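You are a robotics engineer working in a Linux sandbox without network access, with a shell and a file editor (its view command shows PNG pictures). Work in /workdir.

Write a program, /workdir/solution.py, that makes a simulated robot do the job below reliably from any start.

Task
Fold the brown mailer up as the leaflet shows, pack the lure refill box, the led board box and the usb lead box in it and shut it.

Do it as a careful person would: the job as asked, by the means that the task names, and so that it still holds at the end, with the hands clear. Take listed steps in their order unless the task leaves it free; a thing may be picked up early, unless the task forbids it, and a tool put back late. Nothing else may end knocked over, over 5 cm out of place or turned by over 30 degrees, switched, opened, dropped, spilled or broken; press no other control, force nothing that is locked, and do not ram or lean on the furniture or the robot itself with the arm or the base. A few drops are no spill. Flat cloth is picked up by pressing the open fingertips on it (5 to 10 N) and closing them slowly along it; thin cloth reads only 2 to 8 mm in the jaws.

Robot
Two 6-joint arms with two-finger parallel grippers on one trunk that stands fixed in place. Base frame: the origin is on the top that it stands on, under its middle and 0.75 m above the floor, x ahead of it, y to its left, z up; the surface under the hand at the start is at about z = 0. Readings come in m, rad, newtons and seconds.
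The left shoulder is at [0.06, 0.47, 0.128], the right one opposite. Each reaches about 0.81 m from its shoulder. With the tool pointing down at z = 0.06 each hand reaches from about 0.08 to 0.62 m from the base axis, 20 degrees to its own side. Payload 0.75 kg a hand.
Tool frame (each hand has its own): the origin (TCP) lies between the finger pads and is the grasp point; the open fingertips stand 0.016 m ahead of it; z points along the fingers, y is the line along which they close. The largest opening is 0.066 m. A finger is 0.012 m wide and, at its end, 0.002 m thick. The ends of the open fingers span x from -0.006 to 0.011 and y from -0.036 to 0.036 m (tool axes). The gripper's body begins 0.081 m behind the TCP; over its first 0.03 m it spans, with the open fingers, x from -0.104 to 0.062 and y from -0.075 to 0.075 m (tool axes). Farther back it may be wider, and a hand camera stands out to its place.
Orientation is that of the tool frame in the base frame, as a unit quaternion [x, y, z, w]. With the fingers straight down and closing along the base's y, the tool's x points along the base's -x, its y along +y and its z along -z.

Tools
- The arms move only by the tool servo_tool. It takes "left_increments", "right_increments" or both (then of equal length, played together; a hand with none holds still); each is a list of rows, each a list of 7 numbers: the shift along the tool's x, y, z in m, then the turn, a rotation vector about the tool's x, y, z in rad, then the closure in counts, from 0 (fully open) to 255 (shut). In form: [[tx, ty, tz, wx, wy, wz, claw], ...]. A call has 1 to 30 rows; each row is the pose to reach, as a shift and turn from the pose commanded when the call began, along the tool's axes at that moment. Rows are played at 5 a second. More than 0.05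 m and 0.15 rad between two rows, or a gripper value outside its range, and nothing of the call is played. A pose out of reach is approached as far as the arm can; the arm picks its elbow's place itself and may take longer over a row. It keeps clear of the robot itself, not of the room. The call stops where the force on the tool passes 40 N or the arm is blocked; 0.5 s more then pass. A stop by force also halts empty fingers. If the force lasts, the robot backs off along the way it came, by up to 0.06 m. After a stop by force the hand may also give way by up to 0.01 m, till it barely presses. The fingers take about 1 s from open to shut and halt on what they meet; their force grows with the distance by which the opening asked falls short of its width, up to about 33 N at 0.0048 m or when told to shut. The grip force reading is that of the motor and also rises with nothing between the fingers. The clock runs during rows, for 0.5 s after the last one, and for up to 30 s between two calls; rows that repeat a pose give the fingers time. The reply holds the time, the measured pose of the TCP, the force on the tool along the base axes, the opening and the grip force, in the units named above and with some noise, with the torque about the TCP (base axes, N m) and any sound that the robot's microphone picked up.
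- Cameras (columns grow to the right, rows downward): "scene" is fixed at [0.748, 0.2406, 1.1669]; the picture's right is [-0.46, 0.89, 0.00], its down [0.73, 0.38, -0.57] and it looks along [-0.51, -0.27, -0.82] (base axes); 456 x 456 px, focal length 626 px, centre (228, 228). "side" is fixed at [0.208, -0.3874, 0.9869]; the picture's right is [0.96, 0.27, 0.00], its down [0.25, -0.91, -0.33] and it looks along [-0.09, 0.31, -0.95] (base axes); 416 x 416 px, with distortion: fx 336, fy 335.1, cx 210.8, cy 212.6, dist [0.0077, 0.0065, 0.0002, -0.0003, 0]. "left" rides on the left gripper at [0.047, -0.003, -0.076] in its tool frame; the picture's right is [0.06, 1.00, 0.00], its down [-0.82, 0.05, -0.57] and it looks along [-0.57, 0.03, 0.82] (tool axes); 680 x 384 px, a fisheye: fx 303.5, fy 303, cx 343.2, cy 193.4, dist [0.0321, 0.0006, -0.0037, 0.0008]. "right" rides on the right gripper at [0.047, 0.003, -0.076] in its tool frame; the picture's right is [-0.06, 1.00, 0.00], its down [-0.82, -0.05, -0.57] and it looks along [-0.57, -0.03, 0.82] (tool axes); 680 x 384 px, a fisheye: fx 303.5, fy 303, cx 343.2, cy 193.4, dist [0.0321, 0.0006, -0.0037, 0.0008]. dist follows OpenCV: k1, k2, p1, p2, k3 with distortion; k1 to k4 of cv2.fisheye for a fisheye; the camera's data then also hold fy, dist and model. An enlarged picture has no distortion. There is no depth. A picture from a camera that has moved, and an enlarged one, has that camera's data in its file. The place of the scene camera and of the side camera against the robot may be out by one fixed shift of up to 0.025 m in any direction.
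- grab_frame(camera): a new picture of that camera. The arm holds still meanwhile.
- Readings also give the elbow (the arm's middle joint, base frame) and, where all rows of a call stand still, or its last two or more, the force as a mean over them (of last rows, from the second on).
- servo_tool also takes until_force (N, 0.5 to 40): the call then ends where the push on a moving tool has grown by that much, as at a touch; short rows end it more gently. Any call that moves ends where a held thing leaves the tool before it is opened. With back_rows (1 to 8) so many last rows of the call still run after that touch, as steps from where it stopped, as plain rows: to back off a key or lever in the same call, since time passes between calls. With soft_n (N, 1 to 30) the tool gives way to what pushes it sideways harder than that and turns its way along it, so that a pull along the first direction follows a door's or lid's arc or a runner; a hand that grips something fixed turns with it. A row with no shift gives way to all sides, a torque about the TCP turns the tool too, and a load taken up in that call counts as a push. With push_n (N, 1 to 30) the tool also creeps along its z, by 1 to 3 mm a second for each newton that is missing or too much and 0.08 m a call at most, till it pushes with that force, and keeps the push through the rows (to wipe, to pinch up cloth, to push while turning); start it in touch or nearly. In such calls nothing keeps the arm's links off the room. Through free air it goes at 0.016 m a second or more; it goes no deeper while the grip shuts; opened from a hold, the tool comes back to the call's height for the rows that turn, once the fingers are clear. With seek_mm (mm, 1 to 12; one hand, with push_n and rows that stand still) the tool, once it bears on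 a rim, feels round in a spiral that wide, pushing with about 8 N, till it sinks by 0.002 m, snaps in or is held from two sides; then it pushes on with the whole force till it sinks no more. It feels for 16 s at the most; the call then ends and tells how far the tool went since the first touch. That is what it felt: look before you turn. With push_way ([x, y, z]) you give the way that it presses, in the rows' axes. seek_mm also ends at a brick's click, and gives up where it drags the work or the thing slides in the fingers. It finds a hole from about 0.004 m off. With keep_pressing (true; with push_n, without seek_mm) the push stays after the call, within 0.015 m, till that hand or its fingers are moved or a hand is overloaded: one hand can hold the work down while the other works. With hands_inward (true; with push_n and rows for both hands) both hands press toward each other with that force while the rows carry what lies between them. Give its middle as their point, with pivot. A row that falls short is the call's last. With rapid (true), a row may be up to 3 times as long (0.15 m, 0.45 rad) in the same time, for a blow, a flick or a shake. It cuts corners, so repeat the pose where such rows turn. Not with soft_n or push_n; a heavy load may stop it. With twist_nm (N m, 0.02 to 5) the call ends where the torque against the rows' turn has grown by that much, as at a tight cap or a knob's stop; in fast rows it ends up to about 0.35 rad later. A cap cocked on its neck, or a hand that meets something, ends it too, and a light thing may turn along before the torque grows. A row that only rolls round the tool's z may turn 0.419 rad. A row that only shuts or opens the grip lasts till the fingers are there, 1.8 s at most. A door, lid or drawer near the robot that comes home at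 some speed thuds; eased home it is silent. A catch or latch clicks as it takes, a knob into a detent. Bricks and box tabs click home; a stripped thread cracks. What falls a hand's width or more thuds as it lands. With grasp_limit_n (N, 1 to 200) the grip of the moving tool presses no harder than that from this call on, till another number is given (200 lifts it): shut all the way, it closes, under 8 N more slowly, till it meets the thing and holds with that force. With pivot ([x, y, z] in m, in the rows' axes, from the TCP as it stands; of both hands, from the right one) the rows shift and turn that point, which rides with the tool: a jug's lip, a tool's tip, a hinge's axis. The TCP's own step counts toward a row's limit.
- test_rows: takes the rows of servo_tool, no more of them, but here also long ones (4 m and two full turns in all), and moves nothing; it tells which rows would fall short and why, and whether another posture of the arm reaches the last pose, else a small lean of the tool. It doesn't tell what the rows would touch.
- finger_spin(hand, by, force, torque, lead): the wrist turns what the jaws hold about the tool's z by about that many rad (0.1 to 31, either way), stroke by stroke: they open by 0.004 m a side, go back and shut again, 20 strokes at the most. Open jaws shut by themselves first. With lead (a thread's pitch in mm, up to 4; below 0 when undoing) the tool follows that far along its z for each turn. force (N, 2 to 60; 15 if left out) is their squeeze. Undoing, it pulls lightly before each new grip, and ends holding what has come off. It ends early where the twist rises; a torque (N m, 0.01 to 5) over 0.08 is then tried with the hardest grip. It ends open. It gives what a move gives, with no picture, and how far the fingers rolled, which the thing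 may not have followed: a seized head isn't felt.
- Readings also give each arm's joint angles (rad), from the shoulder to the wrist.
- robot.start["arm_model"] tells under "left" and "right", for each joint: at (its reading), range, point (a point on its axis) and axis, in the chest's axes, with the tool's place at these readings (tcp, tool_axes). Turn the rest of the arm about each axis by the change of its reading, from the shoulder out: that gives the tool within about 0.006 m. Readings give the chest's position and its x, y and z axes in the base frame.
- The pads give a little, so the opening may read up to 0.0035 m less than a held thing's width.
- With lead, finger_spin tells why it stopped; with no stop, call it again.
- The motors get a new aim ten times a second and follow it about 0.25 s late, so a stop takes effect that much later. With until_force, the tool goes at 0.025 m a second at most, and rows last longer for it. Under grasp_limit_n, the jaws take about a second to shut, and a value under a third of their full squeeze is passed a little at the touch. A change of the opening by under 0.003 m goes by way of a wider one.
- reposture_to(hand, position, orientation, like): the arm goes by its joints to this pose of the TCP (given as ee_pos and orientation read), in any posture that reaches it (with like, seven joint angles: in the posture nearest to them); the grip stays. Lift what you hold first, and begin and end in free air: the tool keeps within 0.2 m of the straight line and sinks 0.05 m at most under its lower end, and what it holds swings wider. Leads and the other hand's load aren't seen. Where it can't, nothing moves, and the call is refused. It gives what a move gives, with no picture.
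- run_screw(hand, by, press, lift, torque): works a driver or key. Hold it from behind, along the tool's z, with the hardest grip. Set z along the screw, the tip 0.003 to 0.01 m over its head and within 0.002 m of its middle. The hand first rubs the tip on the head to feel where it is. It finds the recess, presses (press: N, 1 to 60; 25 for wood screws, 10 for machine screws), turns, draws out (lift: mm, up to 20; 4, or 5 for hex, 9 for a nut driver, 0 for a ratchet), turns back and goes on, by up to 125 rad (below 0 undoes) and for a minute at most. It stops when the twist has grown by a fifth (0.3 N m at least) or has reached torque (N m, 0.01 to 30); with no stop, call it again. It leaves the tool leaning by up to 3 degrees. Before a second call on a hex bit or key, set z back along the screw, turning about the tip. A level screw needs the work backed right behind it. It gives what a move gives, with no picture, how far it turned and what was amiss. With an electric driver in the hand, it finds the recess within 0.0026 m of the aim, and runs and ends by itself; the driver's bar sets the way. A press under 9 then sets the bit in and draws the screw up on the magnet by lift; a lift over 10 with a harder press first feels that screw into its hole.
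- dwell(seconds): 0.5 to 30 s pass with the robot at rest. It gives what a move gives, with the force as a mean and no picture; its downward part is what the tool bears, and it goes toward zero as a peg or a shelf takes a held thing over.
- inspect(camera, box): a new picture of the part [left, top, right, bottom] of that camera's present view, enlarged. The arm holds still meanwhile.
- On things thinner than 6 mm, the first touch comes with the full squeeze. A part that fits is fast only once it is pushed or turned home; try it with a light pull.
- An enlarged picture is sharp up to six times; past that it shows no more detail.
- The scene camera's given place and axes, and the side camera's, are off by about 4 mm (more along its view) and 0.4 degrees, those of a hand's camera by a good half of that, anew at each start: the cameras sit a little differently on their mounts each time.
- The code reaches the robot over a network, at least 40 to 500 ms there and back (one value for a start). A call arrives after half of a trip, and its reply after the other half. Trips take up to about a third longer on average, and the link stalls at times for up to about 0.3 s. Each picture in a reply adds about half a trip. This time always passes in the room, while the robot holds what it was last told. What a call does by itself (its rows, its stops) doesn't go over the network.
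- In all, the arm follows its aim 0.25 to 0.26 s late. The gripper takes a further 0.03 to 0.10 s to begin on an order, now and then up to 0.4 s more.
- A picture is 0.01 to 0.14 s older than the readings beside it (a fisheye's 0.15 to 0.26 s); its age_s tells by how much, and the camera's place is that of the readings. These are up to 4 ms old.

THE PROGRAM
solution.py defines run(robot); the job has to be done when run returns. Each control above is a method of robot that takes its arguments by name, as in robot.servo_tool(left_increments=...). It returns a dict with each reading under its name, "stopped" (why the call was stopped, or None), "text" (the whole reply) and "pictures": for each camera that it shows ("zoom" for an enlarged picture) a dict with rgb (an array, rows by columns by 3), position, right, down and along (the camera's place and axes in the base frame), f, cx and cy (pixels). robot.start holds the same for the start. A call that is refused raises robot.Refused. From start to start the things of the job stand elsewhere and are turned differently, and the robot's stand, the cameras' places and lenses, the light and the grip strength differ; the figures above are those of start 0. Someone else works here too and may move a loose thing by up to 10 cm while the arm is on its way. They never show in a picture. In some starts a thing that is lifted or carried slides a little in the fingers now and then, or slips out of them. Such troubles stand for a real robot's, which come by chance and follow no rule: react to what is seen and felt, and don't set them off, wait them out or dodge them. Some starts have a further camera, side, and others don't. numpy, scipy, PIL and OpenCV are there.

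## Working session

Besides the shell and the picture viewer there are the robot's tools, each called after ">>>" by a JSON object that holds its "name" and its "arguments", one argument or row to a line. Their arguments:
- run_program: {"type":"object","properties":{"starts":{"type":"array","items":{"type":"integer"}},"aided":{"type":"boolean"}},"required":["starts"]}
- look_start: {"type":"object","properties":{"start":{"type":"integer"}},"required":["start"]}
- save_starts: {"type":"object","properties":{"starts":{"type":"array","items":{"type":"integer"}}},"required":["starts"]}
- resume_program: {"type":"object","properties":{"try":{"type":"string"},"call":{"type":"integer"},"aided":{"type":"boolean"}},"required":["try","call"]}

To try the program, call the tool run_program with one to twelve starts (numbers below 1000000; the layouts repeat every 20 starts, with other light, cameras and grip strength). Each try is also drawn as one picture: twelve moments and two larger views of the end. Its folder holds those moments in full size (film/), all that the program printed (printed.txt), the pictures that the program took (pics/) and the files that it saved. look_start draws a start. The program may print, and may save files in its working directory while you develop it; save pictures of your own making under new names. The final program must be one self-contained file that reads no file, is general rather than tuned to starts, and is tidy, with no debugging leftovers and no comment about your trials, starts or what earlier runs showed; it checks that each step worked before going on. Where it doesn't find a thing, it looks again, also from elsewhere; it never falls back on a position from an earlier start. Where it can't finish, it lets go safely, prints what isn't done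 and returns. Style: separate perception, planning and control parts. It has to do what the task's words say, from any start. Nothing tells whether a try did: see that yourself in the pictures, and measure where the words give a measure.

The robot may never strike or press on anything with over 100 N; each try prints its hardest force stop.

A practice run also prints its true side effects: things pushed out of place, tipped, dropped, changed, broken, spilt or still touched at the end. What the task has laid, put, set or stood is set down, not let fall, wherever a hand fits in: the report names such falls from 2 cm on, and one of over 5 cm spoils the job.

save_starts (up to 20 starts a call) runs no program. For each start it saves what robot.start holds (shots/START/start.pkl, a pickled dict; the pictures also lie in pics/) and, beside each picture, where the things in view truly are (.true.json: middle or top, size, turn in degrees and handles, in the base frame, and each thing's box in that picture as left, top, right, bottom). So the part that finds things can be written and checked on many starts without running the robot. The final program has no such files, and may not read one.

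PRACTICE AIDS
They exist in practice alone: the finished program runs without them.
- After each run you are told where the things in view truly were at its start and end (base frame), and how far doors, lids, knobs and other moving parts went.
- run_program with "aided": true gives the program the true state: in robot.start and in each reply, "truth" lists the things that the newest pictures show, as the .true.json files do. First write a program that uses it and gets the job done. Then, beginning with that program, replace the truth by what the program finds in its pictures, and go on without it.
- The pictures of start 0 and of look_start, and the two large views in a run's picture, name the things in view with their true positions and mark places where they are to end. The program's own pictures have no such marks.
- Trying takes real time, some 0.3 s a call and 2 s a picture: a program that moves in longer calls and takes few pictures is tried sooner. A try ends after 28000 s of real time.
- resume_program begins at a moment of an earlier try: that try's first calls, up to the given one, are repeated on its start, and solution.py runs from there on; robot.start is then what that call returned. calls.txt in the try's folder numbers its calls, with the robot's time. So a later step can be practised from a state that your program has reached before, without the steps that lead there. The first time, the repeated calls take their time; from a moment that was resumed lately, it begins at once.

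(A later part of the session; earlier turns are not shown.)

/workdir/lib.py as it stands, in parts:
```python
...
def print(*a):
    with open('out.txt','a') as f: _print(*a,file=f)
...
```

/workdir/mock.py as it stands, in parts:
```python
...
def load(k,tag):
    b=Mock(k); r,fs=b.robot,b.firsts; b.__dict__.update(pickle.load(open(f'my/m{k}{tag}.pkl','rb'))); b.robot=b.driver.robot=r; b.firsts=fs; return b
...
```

View /workdir/my/g.png

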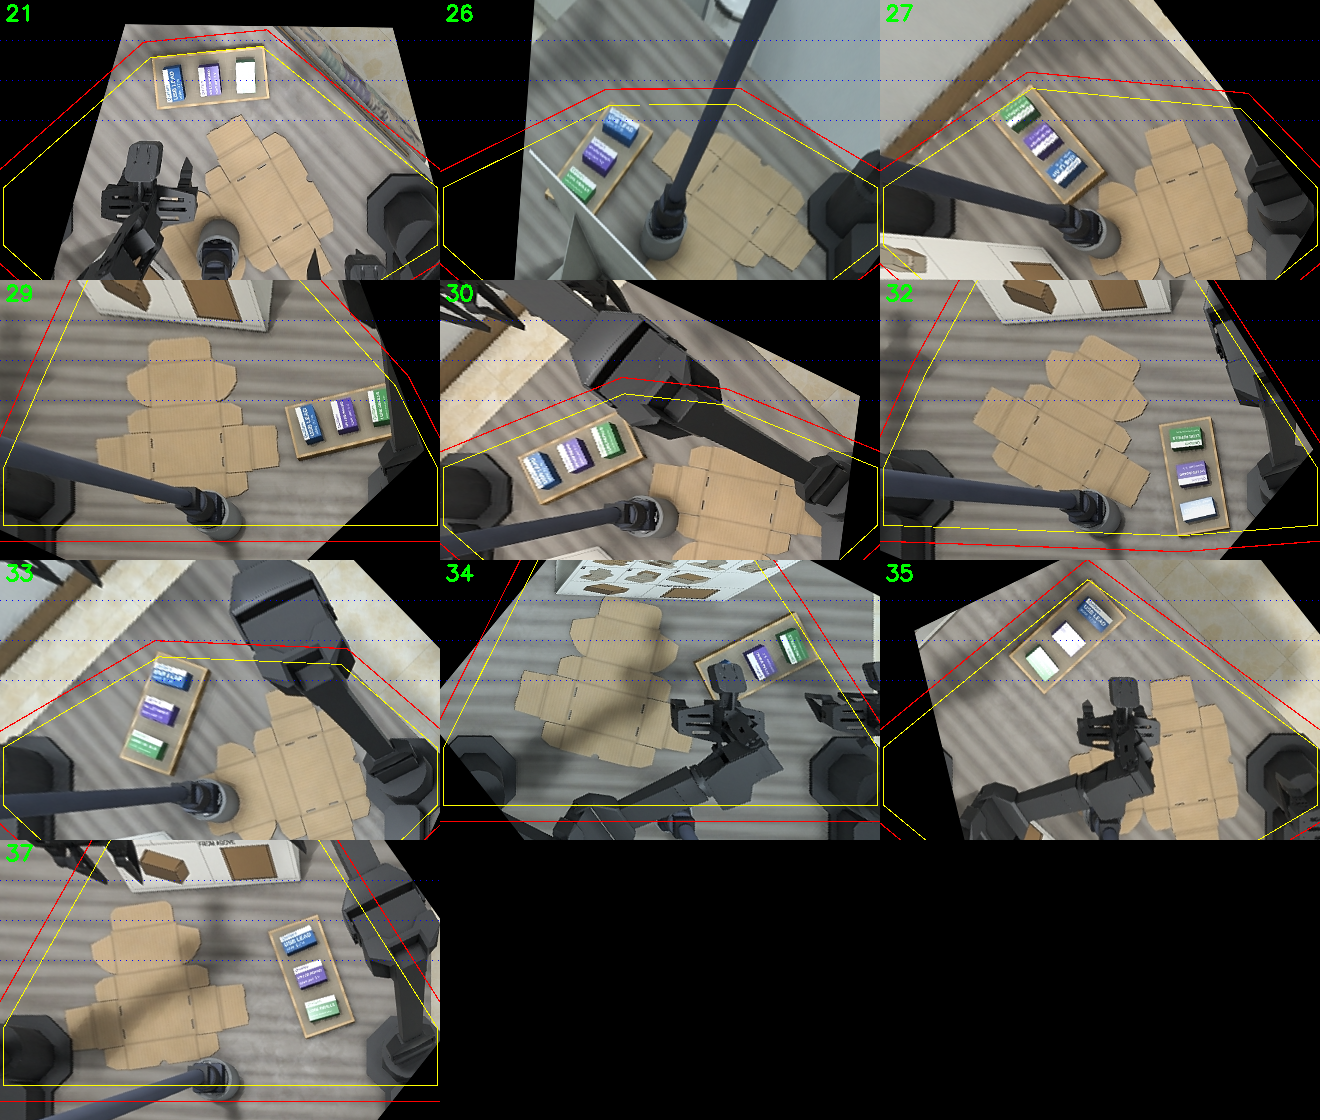

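```bash
cd /workdir && W=200 ./sm 057 27; W=200 ./lg 057 27 "locate" | grep -v "glance\|anchor" | head -70
```

```text
 slide R:x=-40,y=20,0,0,120 [ 73.4 -234.8 19.6] -> [ 53.4 -214.8 19.6] 2 
 slide R:x=-40,y=20,0,0,120 [ 71. -232.5 19.4] -> [ 51. -212.5 19.4] 2 
pry up, front 0.59 R:-103,-20,-1 =28 t=56 FW=15 @61,-215 16 
lift, front 1.54 R:-62,-16,-1 TEXT 34 [r14 r F 40 N [34] fold STOPPED r tip [ 68.2 -71.2 27.4] =37 t=72 BW=2 FW=22 RLW=3 @62,-206 17 t1 
lift, front 1.47 R:-62,-16,-1 TEXT 45 [parted TEXT 46 [parted =50 t=95 BW=2 FW=44 RLW=3 @61,-204 16 t1 
lift, front 1.67 R:-30,-16,-1 TEXT 56 [parted =60 t=117 BW=2 FW=68 RLW=3 @62,-200 15 t1 
overfold, front 1.04 R:-45,-16,-1 =70 t=148 BW=2 FW=84 RLW=3 @62,-195 16 t1 
 slide R:40,0,1 [ 63. -201.3 15.3] -> [ 203. -101.3 -164.7] 21 
lift, back 1.15 R:135,46,90,0,0 L:30,0,-1 =97 t=226 BW=41 FW=84 ROW=2 @194,-89 -165 
 slide R:-40,0,1 [ 195.6 -93. -165. ] -> [ 195.6 -233. -55. ] 14 
overfold, back 1.98 L:120,68,315,0.5,0 R:x=158,y=0,0,40,0 =122 t=299 BW=89 FW=84 LBE=-18 RBE=-18 @198,-228 -55 
 slide R:40,0,1 [ 199.2 -232.9 -55.2] -> [ 239.2 -152.9 154.8] 17 
fold, back ear, -1 1.68 R:135,58,270,0.45,0 L:x=150,y=-20,240,16,0 =150 t=373 BW=76 FW=78 LBE=89 RBE=-18 @241,-148 155 
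 slide R:40,0,1 [ 242.7 -151.9 154.5] -> [ 242.7 -211.9 -45.5] 18 
fold, back ear, 1 2.2 R:15,51,180,0.3,0 L:x=-150,y=20,180,16,180 =172 t=430 BW=74 FW=76 LBE=89 RBE=92 @243,-208 -46 
 slide R:40,0,1 [ 243.9 -212.3 -45.9] -> [ 183.9 -112.3 -165.9] 14 
fold, front ear, -1 0.19 L:60,0,1 R:x=45,y=0,180,0,180 =194 t=487 BW=73 FW=78 LBE=89 LFE=92 RBE=92 @183,-109 -166 
fold, front ear, -1 0.19 L:60,0,1 R:x=45,y=0,180,0,180 =207 t=513 BW=73 FW=79 LBE=89 LFE=99 RBE=92 @182,-110 -166 
 slide R:-40,0,-1 [ 183.2 -115. -165.9] -> [ 223.2 -215. 134.1] 7 
fold, front ear, 1 1.15 L:75,0,1 R:x=-125,y=-20,180,0,0 =232 t=568 BW=74 FW=79 LBE=89 LFE=99 RBE=92 RFE=93 @221,-211 133 
right, back 1.47 R:180,38,0,0,0 L:x=120,y=-20,330,16,270 =245 t=596 BW=90 FW=79 LBE=89 LFE=99 RBE=92 RFE=93 @220,-207 133 
roll, inner, -1 0.92 R:-24,0,-1 L:-45,-24,1 TEXT 262 [heard: click, click] =267 t=645 BW=86 FW=86 LBE=90 LFE=90 LIW=99 LOW=90 LWT=80 RBE=91 RFE=92 @219,-206 133 
 slide R:-40,0,-1 [ 219.8 -211.9 132.7] -> [ 279.8 -31.9 -137.3] 10 
roll, inner, 1 2.58 R:12,10,1 L:60,0,1 TEXT 292 [heard: click, click] =297 t=715 BW=86 FW=90 LBE=90 LFE=90 LIW=99 LOW=90 LWT=80 RBE=90 RFE=90 RIW=100 ROW=90 RWT=80 @281,-26 -137 
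pack, lure refill box 0.98 L:20,1 NT =313 t=753 BW=86 FW=90 LBE=90 LFE=90 LIW=99 LOW=90 LWT=80 RBE=90 RFE=90 RIW=100 ROW=90 RWT=80 @281,-27 -137 
pack, led board box 0.89 L:20,1 
pack, led board box 0.89 L:20,1 
pack, led board box 0.89 L:20,1 
pack, led board box 0.89 L:20,1 
pack, led board box 0.89 L:20,1 
pack, led board box 0.89 L:20,1 Held up: the led board box cannot be packed. 
pack, led board box 0.93 L:20,1 
pack, led board box 0.93 L:20,1 
pack, led board box 0.93 L:20,1 
pack, led board box 0.93 L:20,1 
pack, led board box 0.93 L:20,1 
pack, led board box 0.93 L:20,1 Held up: the led board box cannot be packed. 
pack, led board box 0.0 R:20,1 
pack, led board box 0.0 R:20,1 
pack, led board box 0.0 R:20,1 
pack, led board box 0.0 R:20,1 
pack, led board box 0.0 R:20,1 
pack, led board box 0.0 R:20,1 Held up: the led board box cannot be packed. 
pack, led board box 0.0 R:20,1 
pack, led board box 0.0 R:20,1 
pack, led board box 0.0 R:20,1 
pack, led board box 0.0 R:20,1 
pack, led board box 0.0 R:20,1 
pack, led board box 0.0 R:20,1 Held up: the led board box cannot be packed. Not done: pack the led board box; pack the usb lead box; shut the mailer. =476 t=1050 BW=86 FW=90 LBE=90 LFE=90 LIW=99 LOW=9
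  locate lure refill box [ 295.1  174.3 -141.6] 12.0 calls 2 true [295.0, 182.0, 20.0, 127, 'age', 0]
 plan ('pack', 'lure refill box') 0.98 L:asi=20,fli=1 0s
  [306] fetch L:asi=20,fli=1 [296.5 175.8  36.2] op 44.7 true [310.0, 159.0, 96.0, 127, 'age', 0]
  no travel ['left'] ((25,),)
[310] down l tip [ 0.1  4.9 11.6] err [0.1 2.4 5.7] F [ 0. -2. 12.] op 44.7
    snap 312 | BW=86 FW=90 LBE=90 LFE=90 LIW=99 LOW=90 LWT=80 RBE=90 RFE=90 RIW=100 ROW=90 RWT=80 | [281, -27, 2] -137 t0
  shows 1.0 [-0.5  8.9  0.6] true [286.0, -32.0, 11.0, -46, 'age', 0]
== lure refill box call 313 t=753 cpu=61 @15:22:56 | BW=86 FW=90 LBE=90 LFE=90 LIW=99 LOW=90 LWT=80 RBE=90 RFE=90 RIW=100 ROW=90 RWT=80 | [281, -27, 2] -137 t0
  locate led board box [ 239.9  129.  -131.7] 12.0 calls 2 true [237.0, 134.0, 20.0, 135, 'age', 0]
 plan ('pack', 'led board box') 0.89 L:asi=20,fli=1 0s
  [321] fetch L:asi=20,fli=1 None op 66.2 true [230.0, 128.0, 20.0, 138, 'age', 0]
  locate led board box [232.2 122.   47.5] 12.0 calls 2 true [230.0, 128.0, 20.0, 138, 'age', 0]
 plan ('pack', 'led board box') 0.89 L:asi=20,fli=1 0s
  [329] fetch L:asi=20,fli=1 None op 66.0 true [231.0, 131.0, 20.0, 138, 'age', 0]
  locate led board box [232.4 125.5  50.1] 12.0 calls 2 true [231.0, 131.0, 20.0, 138, 'age', 0]
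 plan ('pack', 'led board box') 0.89 L:asi=20,fli=1 0s
  [337] fetch L:asi=20,fli=1 None op 66.2 true [223.0, 122.0, 20.0, 140, 'age', 0]
  locate led board box [224.9 117.3  49.1] 12.0 calls 2 true [223.0, 122.0, 20.0, 140, 'age', 0]
 plan ('pack', 'led board box') 0.89 L:asi=20,fli=1 0s
  [345] fetch L:asi=20,fli=1 None op 66.0 true [216.0, 115.0, 20.0, 142, 'age', 0]
  locate led board box [217.9 110.5  50.7] 12.0 calls 2 true [216.0, 115.0, 20.0, 142, 'age', 0]
 plan ('pack', 'led board box') 0.89 L:asi=20,fli=1 0s
  [353] fetch L:asi=20,fli=1 None op 66.3 true [212.0, 111.0, 20.0, 142, 'age', 0]
  locate led board box [213.6 105.3  50.6] 12.0 calls 2 true [212.0, 111.0, 20.0, 142, 'age', 0]
 plan ('pack', 'led board box') 0.89 L:asi=20,fli=1 0s
  [361] fetch L:asi=20,fli=1 None op 66.0 true [210.0, 110.0, 20.0, 143, 'age', 0]
Held up: the led board box cannot be packed.
  [366] seen sh0.83 mv [-1.5  0.8 -0.1]
  locate led board box [ 211.1  103.8 -128.2] 12.0 calls 2 true [210.0, 110.0, 20.0, 143, 'age', 0]
 plan ('pack', 'led board box') 0.93 L:asi=20,fli=1 0s
  locate led board box [ 206.9  100.5 -126.3] 12.0 calls 2 true [205.0, 106.0, 20.0, 144, 'age', 0]
 plan ('pack', 'led board box') 0.93 L:asi=20,fli=1 0s
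  [383] fetch L:asi=20,fli=1 None op 66.1 true [202.0, 102.0, 20.0, 145, 'age', 0]
  locate led board box [203.6  97.1  54.1] 12.0 calls 2 true [202.0, 102.0, 20.0, 145, 'age', 0]
 plan ('pack', 'led board box') 0.93 L:asi=20,fli=1 0s
  [391] fetch L:asi=20,fli=1 None op 65.8 true [196.0, 94.0, 20.0, 144, 'age', 0]
  locate led board box [198.2  89.2  53.3] 12.0 calls 2 true [196.0, 94.0, 20.0, 144, 'age', 0]
 plan ('pack', 'led board box') 0.93 L:asi=20,fli=1 0s
  [399] fetch L:asi=20,fli=1 None op 66.0 true [193.0, 90.0, 20.0, 146, 'age', 0]
  locate led board box [194.8  85.7  53.5] 12.0 calls 2 true [193.0, 90.0, 20.0, 146, 'age', 0]
 plan ('pack', 'led board box') 0.93 L:asi=20,fli=1 0s
  [407] fetch L:asi=20,fli=1 None op 65.8 true [187.0, 83.0, 20.0, 147, 'age', 0]
  locate led board box [189.1  78.7  55.5] 12.0 calls 2 true [187.0, 83.0, 20.0, 147, 'age', 0]
 plan ('pack', 'led board box') 0.93 L:asi=20,fli=1 0s
  [415] fetch L:asi=20,fli=1 None op 66.1 true [181.0, 75.0, 20.0, 148, 'age', 0]
Held up: the led board box cannot be packed.
  [420] seen sh0.82 mv [-0.2 -0.4 -0. ]
  locate led board box [ 181.9   69.2 -123.4] 12.0 calls 2 true [181.0, 75.0, 20.0, 148, 'age', 0]
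 plan ('pack', 'led board box') 0.0 R:asi=20,fli=1 0s
  [424] fetch R:asi=20,fli=1 None op 65.6 true [181.0, 75.0, 20.0, 148, 'age', 0]
  locate led board box [183.   70.1  57.4] 12.0 calls 2 true [181.0, 75.0, 20.0, 148, 'age', 0]
 plan ('pack', 'led board box') 0.0 R:asi=20,fli=1 0s
  [428] fetch R:asi=20,fli=1 None op 65.6 true [181.0, 75.0, 20.0, 148, 'age', 0]
  locate led board box [183.   70.3  56.8] 12.0 calls 2 true [181.0, 75.0, 20.0, 148, 'age', 0]
 plan ('pack', 'led board box') 0.0 R:asi=20,fli=1 0s
  [432] fetch R:asi=20,fli=1 None op 65.6 true [181.0, 75.0, 20.0, 148, 'age', 0]
  locate led board box [183.   70.3  56.7] 12.0 calls 2 true [181.0, 75.0, 20.0, 148, 'age', 0]
 plan ('pack', 'led board box') 0.0 R:asi=20,fli=1 0s
  [436] fetch R:asi=20,fli=1 None op 65.6 true [181.0, 75.0, 20.0, 148, 'age', 0]
  locate led board box [183.   70.3  56.6] 12.0 calls 2 true [181.0, 75.0, 20.0, 148, 'age', 0]
 plan ('pack', 'led board box') 0.0 R:asi=20,fli=1 0s
  [440] fetch R:asi=20,fli=1 None op 65.6 true [181.0, 75.0, 20.0, 148, 'age', 0]
  locate led board box [183.   70.3  56.9] 12.0 calls 2 true [181.0, 75.0, 20.0, 148, 'age', 0]
 plan ('pack', 'led board box') 0.0 R:asi=20,fli=1 0s
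  [444] fetch R:asi=20,fli=1 None op 65.6 true [181.0, 75.0, 20.0, 148, 'age', 0]
Held up: the led board box cannot be packed.
  [449] seen sh0.83 mv [-0.4 -0.2  0. ]
  locate led board box [ 181.9   69.3 -123.4] 12.0 calls 2 true [181.0, 75.0, 20.0, 148, 'age', 0]
 plan ('pack', 'led board box') 0.0 R:asi=20,fli=1 0s
  [453] fetch R:asi=20,fli=1 None op 65.6 true [181.0, 75.0, 20.0, 148, 'age', 0]
```

```bash
cd /workdir && W=230 ./sm 057 35; W=200 ./lg 057 30 "close" | grep -v "anchor" | head -50
```

```text
pry up, front 0.61 R:-103,-20,-1 TEXT 8 [r4 r F 40 N [8] grip STOPPED r tip [104.3 -87.9 0.9] =11 t=14 @80,-209 8 
pry up, front 0.82 R:-103,-20,-1 =21 t=32 FW=15 @81,-203 5 
lift, front 1.57 R:-62,0,-1 TEXT 27 [r13 r F 40 N [27] fold STOPPED r tip [ 63.3 -72.5 25.5] =30 t=44 FW=22 @83,-196 4 
lift, front 1.38 R:-62,0,-1 =40 t=57 FW=35 @83,-194 4 
lift, front 1.67 R:-30,0,-1 TEXT 45 [parted =49 t=73 FW=66 @85,-190 4 
overfold, front 0.89 R:-45,0,-1 =59 t=101 FW=82 @85,-186 4 
 slide R:40,0,1 [ 92.3 -182.8 3.8] -> [ 132.3 -102.8 -156.2] 17 
lift, back 0.96 R:135,46,90,0,0 L:30,0,1 
lift, back 0.91 R:135,46,90,0,0 L:30,0,-1 =90 t=167 BW=41 FW=82 @111,-101 -156 
 slide L:40,30,-1 [ 118.5 -99.3 -156.3] -> [ 278.5 -179.3 -66.3] 10 
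overfold, back 1.5 L:135,58,225,0,0 R:x=158,y=0,0,40,0 =119 t=234 BW=92 FW=81 LBE=-26 RBE=-27 @275,-185 -68 
 slide R:40,0,1 [ 280. -182.9 -67.9] -> [ 200. -102.9 152.1] 15 
fold, back ear, -1 1.1 R:165,58,270,0.3,0 L:x=45,y=-20,270,16,0 =142 t=285 BW=78 FW=74 LBE=89 RBE=-27 @191,-106 151 
 slide R:40,0,-1 [ 197.2 -105.5 150.9] -> [ 137.2 -105.5 40.9] 12 
fold, back ear, 1 1.87 L:15,58,180,0.3,20 R:x=-125,y=-20,270,0,0 TEXT 157 [r6 r F 41 N [157] set+grip STOPPED r tip [-124.5 -21.5 1.9] =162 t=327 BW=78 FW=73 LBE=89 RBE=-26 @132,-113 41 
fold, back ear, 1 1.87 L:15,58,180,0.3,20 R:x=-125,y=-20,90,0,180 =182 t=356 BW=72 FW=73 LBE=89 RBE=90 @131,-113 41 
 slide R:40,0,-1 [ 137.1 -110.1 41.1] -> [197.1 -50.1 101.1] 8 
fold, front ear, -1 0.4 R:45,0,-1 L:x=45,y=-20,90,0,180 =207 t=399 BW=73 FW=75 LBE=88 LFE=92 RBE=90 @190,-52 101 
fold, front ear, 1 0.69 L:75,0,1 R:x=-125,y=-20,0,0,180 TEXT 213 [r6 r F 43 N [213] set+grip STOPPED r tip [-127.8 -21.3 1.8] =218 t=418 BW=73 FW=75 LBE=88 LFE=92 RBE=90 @190,-53 100 
fold, front ear, 1 0.72 L:75,0,1 R:x=-125,y=-20,180,0,0 =233 t=442 BW=73 FW=77 LBE=88 LFE=92 RBE=90 RFE=95 @189,-53 100 
fold, front ear, 1 0.37 L:75,0,1 R:x=-125,y=-20,0,0,180 =247 t=464 BW=73 FW=77 LBE=88 LFE=92 RBE=90 RFE=100 @190,-53 100 
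fold, front ear, 1 0.39 L:75,0,1 R:x=-125,y=-20,0,0,180 =261 t=486 BW=73 FW=77 LBE=88 LFE=92 RBE=90 RFE=102 @190,-54 99 
fold, front ear, 1 0.28 L:75,0,1 R:x=-150,y=-20,270,0,0 =274 t=510 BW=73 FW=77 LBE=88 LFE=92 RBE=90 RFE=103 @191,-54 99 if anyx.n=b.stuck for x in m: raise KeyErrordev: stuck KeyError: dev: stuck
 plan ('close', 'lid') 1.77 R:alo=0,asi=0,fli=-1 L:x=0,lea=56,swi=0,fli=-1 5s
  [475] glance sh0.72 mv [ 0.2 -1.3 -0. ]
[477] set+grip l tip [ 1.3 60.4 44.1] err [ 1.8 -0.1 -0.1] F [-4.  4.  2.] op 66.1
[480] fold r tip [  2.1 -37.6  66.9] err [-0.2  0.8 -1.8] F [ 1. -6.  8.] op 59.6
  [486] glance sh0.87 mv [-0.7 -5.3  0.2] BAD L=81/91 TF=133/88 L~1 TF~29 LLW~16 RLW~15
== FW=89 BW=92 L=81 TF=133 LFE=90 LBE=90 LLW=97 LOW=90 LWT=80 LIW=100 RFE=90 RBE=90 RLW=95 ROW=90 RWT=80 RIW=100 call 486 t=1133 cpu=96 @15:34:51 | BW=91 FW=89 LBE=90? LFE=90? LIW=99 LLW=96 LOW=90? LW
 plan ('close', 'lid') 0.0 R:alo=0,asi=0,fli=1 0s
  [489] glance sh0.84 mv [-0.2  0.6 -0.2] BAD L=81/91 TF=134/88
[491] fold r tip [ -2.  -39.9  66.7] err [-0.2 -1.  -2.4] F [-1. -8.  8.] op 59.7
  [495] glance sh0.83 mv [ 0.3  1.2 -0.1] BAD L=80/92 TF=134/88 L~2 TF~38
== FW=89 BW=92 L=80 TF=134 LFE=90 LBE=90 LLW=97 LOW=90 LWT=80 LIW=100 RFE=90 RBE=90 RLW=95 ROW=90 RWT=80 RIW=100 call 495 t=1172 cpu=97 @15:35:47 | BW=90 FW=89 LBE=90? LFE=90? LIW=99 LLW=96 LOW=90? LW
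 plan ('close', 'lid') 0.11 R:alo=0,asi=0,fli=-1 0s
  [497] glance sh0.83 mv [-1.1 -0.7  0.2] BAD L=81/92 TF=137/88
[499] fold r tip [  1.9 -39.8  66.7] err [ 0.3 -0.7 -3. ] F [-0. -7.  9.] op 59.3
  [503] glance sh0.85 mv [-1.1  0.3 -0. ] BAD L=81/93 TF=153/86 L~2 TF~20 r[1,0,-3]
== FW=91 BW=91 L=81 TF=153 LFE=90 LBE=90 LLW=97 LOW=90 LWT=80 LIW=100 RFE=90 RBE=90 RLW=95 ROW=90 RWT=80 RIW=100 call 503 t=1207 cpu=98 @15:36:45 | BW=89 FW=89 LBE=90? LFE=90? LIW=99 LLW=96 LOW=90? LW
 plan ('close', 'lid') -0.16 R:alo=0,asi=0,fli=-1 0s
  [505] glance sh0.86 mv [-0.9 -0.5  0.1] BAD L=82/93 TF=155/86
[507] fold r tip [  1.8 -38.6  66.7] err [ 0.2  0.1 -5.2] F [ 0. -7.  5.] op 59.6
  [511] glance sh0.87 mv [-0.   1.3 -0.1] BAD L=82/93 TF=159/86 L~2 TF~20 r[1,0,-4]
== FW=92 BW=90 L=82 TF=159 LFE=90 LBE=90 LLW=97 LOW=90 LWT=80 LIW=100 RFE=90 RBE=90 RLW=95 ROW=90 RWT=80 RIW=100 call 511 t=1239 cpu=99 @15:37:38 | BW=89 FW=89 LBE=90? LFE=90? LIW=99 LLW=96 LOW=90? LW
    steps[0][1]()
KeyError: 'dev: stuck'
```

```bash
cd /workdir && W=220 ./lg 057 35 "call 218" | grep -v anchor | head -40; grep -n "PARCELS\|Parcel" src/b_mailer.py; python3 - <<'E'
import json,glob
for s in range(20):
    f=glob.glob(f'/workdir/shots/{s}/pics/*scene*.true.json') or glob.glob(f'/workdir/shots/{s}/*scene*.true.json')
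    d=json.load(open(f[0])); d=d if isinstance(d,list) else d.get('things',d)
    print(s,[(t['name'][:4],[round(1000*x) for x in t['size']]) for t in d if t['name'].endswith(' box')])
E
```

```text
== FW=74 BW=74 LFE=95 LBE=89 RBE=91 call 218 t=418 cpu=51 @15:14:42 | BW=73 FW=75 LBE=88 LFE=92 RBE=90? | [190, -53, 2] 100 t0
 plan ('fold', ('front ear', 1)) 0.72 L:asi=75,swi=0,fli=1 R:x=-125,y=-20,azi=180,lea=0,rol=0 0s
  [224] glance sh0.77 mv [-0.3  0.  -0.2]
[226] set+grip r tip [-128.   -21.3    1.8] err [-0.7  0.1 -2. ] F [-1. -2. 25.] op 61.0
[228] fold l tip [ 52.8 -56.4  27.9] err [-1.1 -0.1  1.1] F [6. 1. 1.] op 9.4
  [233] glance sh0.86 mv [0.  0.7 0. ] BAD RFE=0/95 RFE~1
== FW=76 BW=74 LFE=95 LBE=90 RBE=88 call 233 t=442 cpu=53 @15:15:33 | BW=73? FW=77 LBE=88 LFE=92 RBE=90 RFE=95 | [189, -53, 2] 100 t0
 plan ('fold', ('front ear', 1)) 0.37 L:asi=75,swi=0,fli=1 R:x=-125,y=-20,azi=0,lea=0,rol=180 0s
  [237] glance sh0.76 mv [ 0.4 -0.5 -0.1] BAD RFE=0/95
[239] set+grip r tip [-128.9  -20.6    2. ] err [-1.4 -0.  -1.9] F [-2.  0. 28.] op 60.9
[242] fold l tip [ 57.5 -58.5  25.3] err [ 3.6 -0.7 -2. ] F [16.  2.  5.] op 7.1
  [247] glance sh0.85 mv [-0.7  0.1 -0.5] BAD RFE=0/100 RBE=86/90 RFE~1
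== FW=76 BW=74 LFE=95 LBE=90 RBE=86 call 247 t=464 cpu=54 @15:16:19 | BW=73? FW=77? LBE=88 LFE=92 RBE=90 RFE=100 | [190, -53, 2] 100 t0
 plan ('fold', ('front ear', 1)) 0.39 L:asi=75,swi=0,fli=1 R:x=-125,y=-20,azi=0,lea=0,rol=180 0s
  [251] glance sh0.74 mv [-0.1 -0.3 -0.1] BAD RFE=0/100
[253] set+grip r tip [-129.2  -20.2    1.9] err [-1.9  0.6 -2.1] F [-0. -0. 28.] op 60.9
[256] fold l tip [ 56.8 -57.2  25.7] err [ 3.   0.4 -1.9] F [16.  3.  3.] op 7.0
  [261] glance sh0.88 mv [-0.4 -0.1 -0.2] BAD LFE=96/92 RFE=0/102 RBE=86/90 RFE~1
== FW=76 BW=74 LFE=96 LBE=90 RBE=86 call 261 t=486 cpu=56 @15:17:01 | BW=73? FW=77 LBE=88 LFE=92 RBE=90 RFE=102 | [190, -54, 2] 99 t0
 plan ('fold', ('front ear', 1)) 0.28 L:asi=75,swi=0,fli=1 R:x=-150,y=-20,azi=270,lea=0,rol=0 0s
  [265] glance sh0.86 mv [ 0.3 -1.6 -0.1] BAD RFE=0/102
[267] set+grip r tip [-152.2  -21.2    1.9] err [-1.2  1.5 -1.1] F [ 2. -3. 34.] op 61.8
[269] fold l tip [ 57.  -56.4  28.4] err [ 2.7  1.2 -0.6] F [16.  3.  4.] op 6.9
  [274] glance sh0.90 mv [-0.6  0.6 -0.2] BAD RFE=0/103 RBE=86/90 RFE~1
== FW=76 BW=74 LFE=93 LBE=88 RBE=86 call 274 t=510 cpu=57 @15:17:44 | BW=73? FW=77 LBE=88 LFE=92 RBE=90 RFE=103 | [191, -54, 2] 99 t0
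    steps[0][1]()
KeyError: 'dev: stuck'

0 [('lure', [75, 46, 16]), ('led ', [70, 50, 16]), ('usb ', [80, 42, 17])]
1 [('lure', [75, 46, 16]), ('led ', [70, 50, 16]), ('usb ', [80, 42, 17])]
2 [('lure', [75, 46, 16]), ('led ', [70, 50, 16]), ('usb ', [80, 42, 17])]
3 [('lure', [75, 46, 16]), ('led ', [70, 50, 16]), ('usb ', [80, 42, 17])]
4 [('lure', [75, 46, 16]), ('led ', [70, 50, 16]), ('usb ', [80, 42, 17])]
5 [('lure', [75, 46, 16]), ('led ', [70, 50, 16]), ('usb ', [80, 42, 17])]
6 [('lure', [75, 46, 16]), ('led ', [70, 50, 16]), ('usb ', [80, 42, 17])]
7 [('lure', [75, 46, 16]), ('led ', [70, 50, 16]), ('usb ', [80, 42, 17])]
8 [('lure', [75, 46, 16]), ('led ', [70, 50, 16]), ('usb ', [80, 42, 17])]
9 [('lure', [75, 46, 16]), ('led ', [70, 50, 16]), ('usb ', [80, 42, 17])]
10 [('lure', [75, 46, 16]), ('led ', [70, 50, 16]), ('usb ', [80, 42, 17])]
11 [('lure', [75, 46, 16]), ('led ', [70, 50, 16]), ('usb ', [80, 42, 17])]
12 [('lure', [75, 46, 16]), ('led ', [70, 50, 16]), ('usb ', [80, 42, 17])]
13 [('lure', [75, 46, 16]), ('led ', [70, 50, 16]), ('usb ', [80, 42, 17])]
14 [('lure', [75, 46, 16]), ('led ', [70, 50, 16]), ('usb ', [80, 42, 17])]
15 [('lure', [75, 46, 16]), ('led ', [70, 50, 16]), ('usb ', [80, 42, 17])]
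16 [('lure', [75, 46, 16]), ('led ', [70, 50, 16]), ('usb ', [80, 42, 17])]
17 [('lure', [75, 46, 16]), ('led ', [70, 50, 16]), ('usb ', [80, 42, 17])]
18 [('lure', [75, 46, 16]), ('led ', [70, 50, 16]), ('usb ', [80, 42, 17])]
19 [('lure', [75, 46, 16]), ('led ', [70, 50, 16]), ('usb ', [80, 42, 17])]
```

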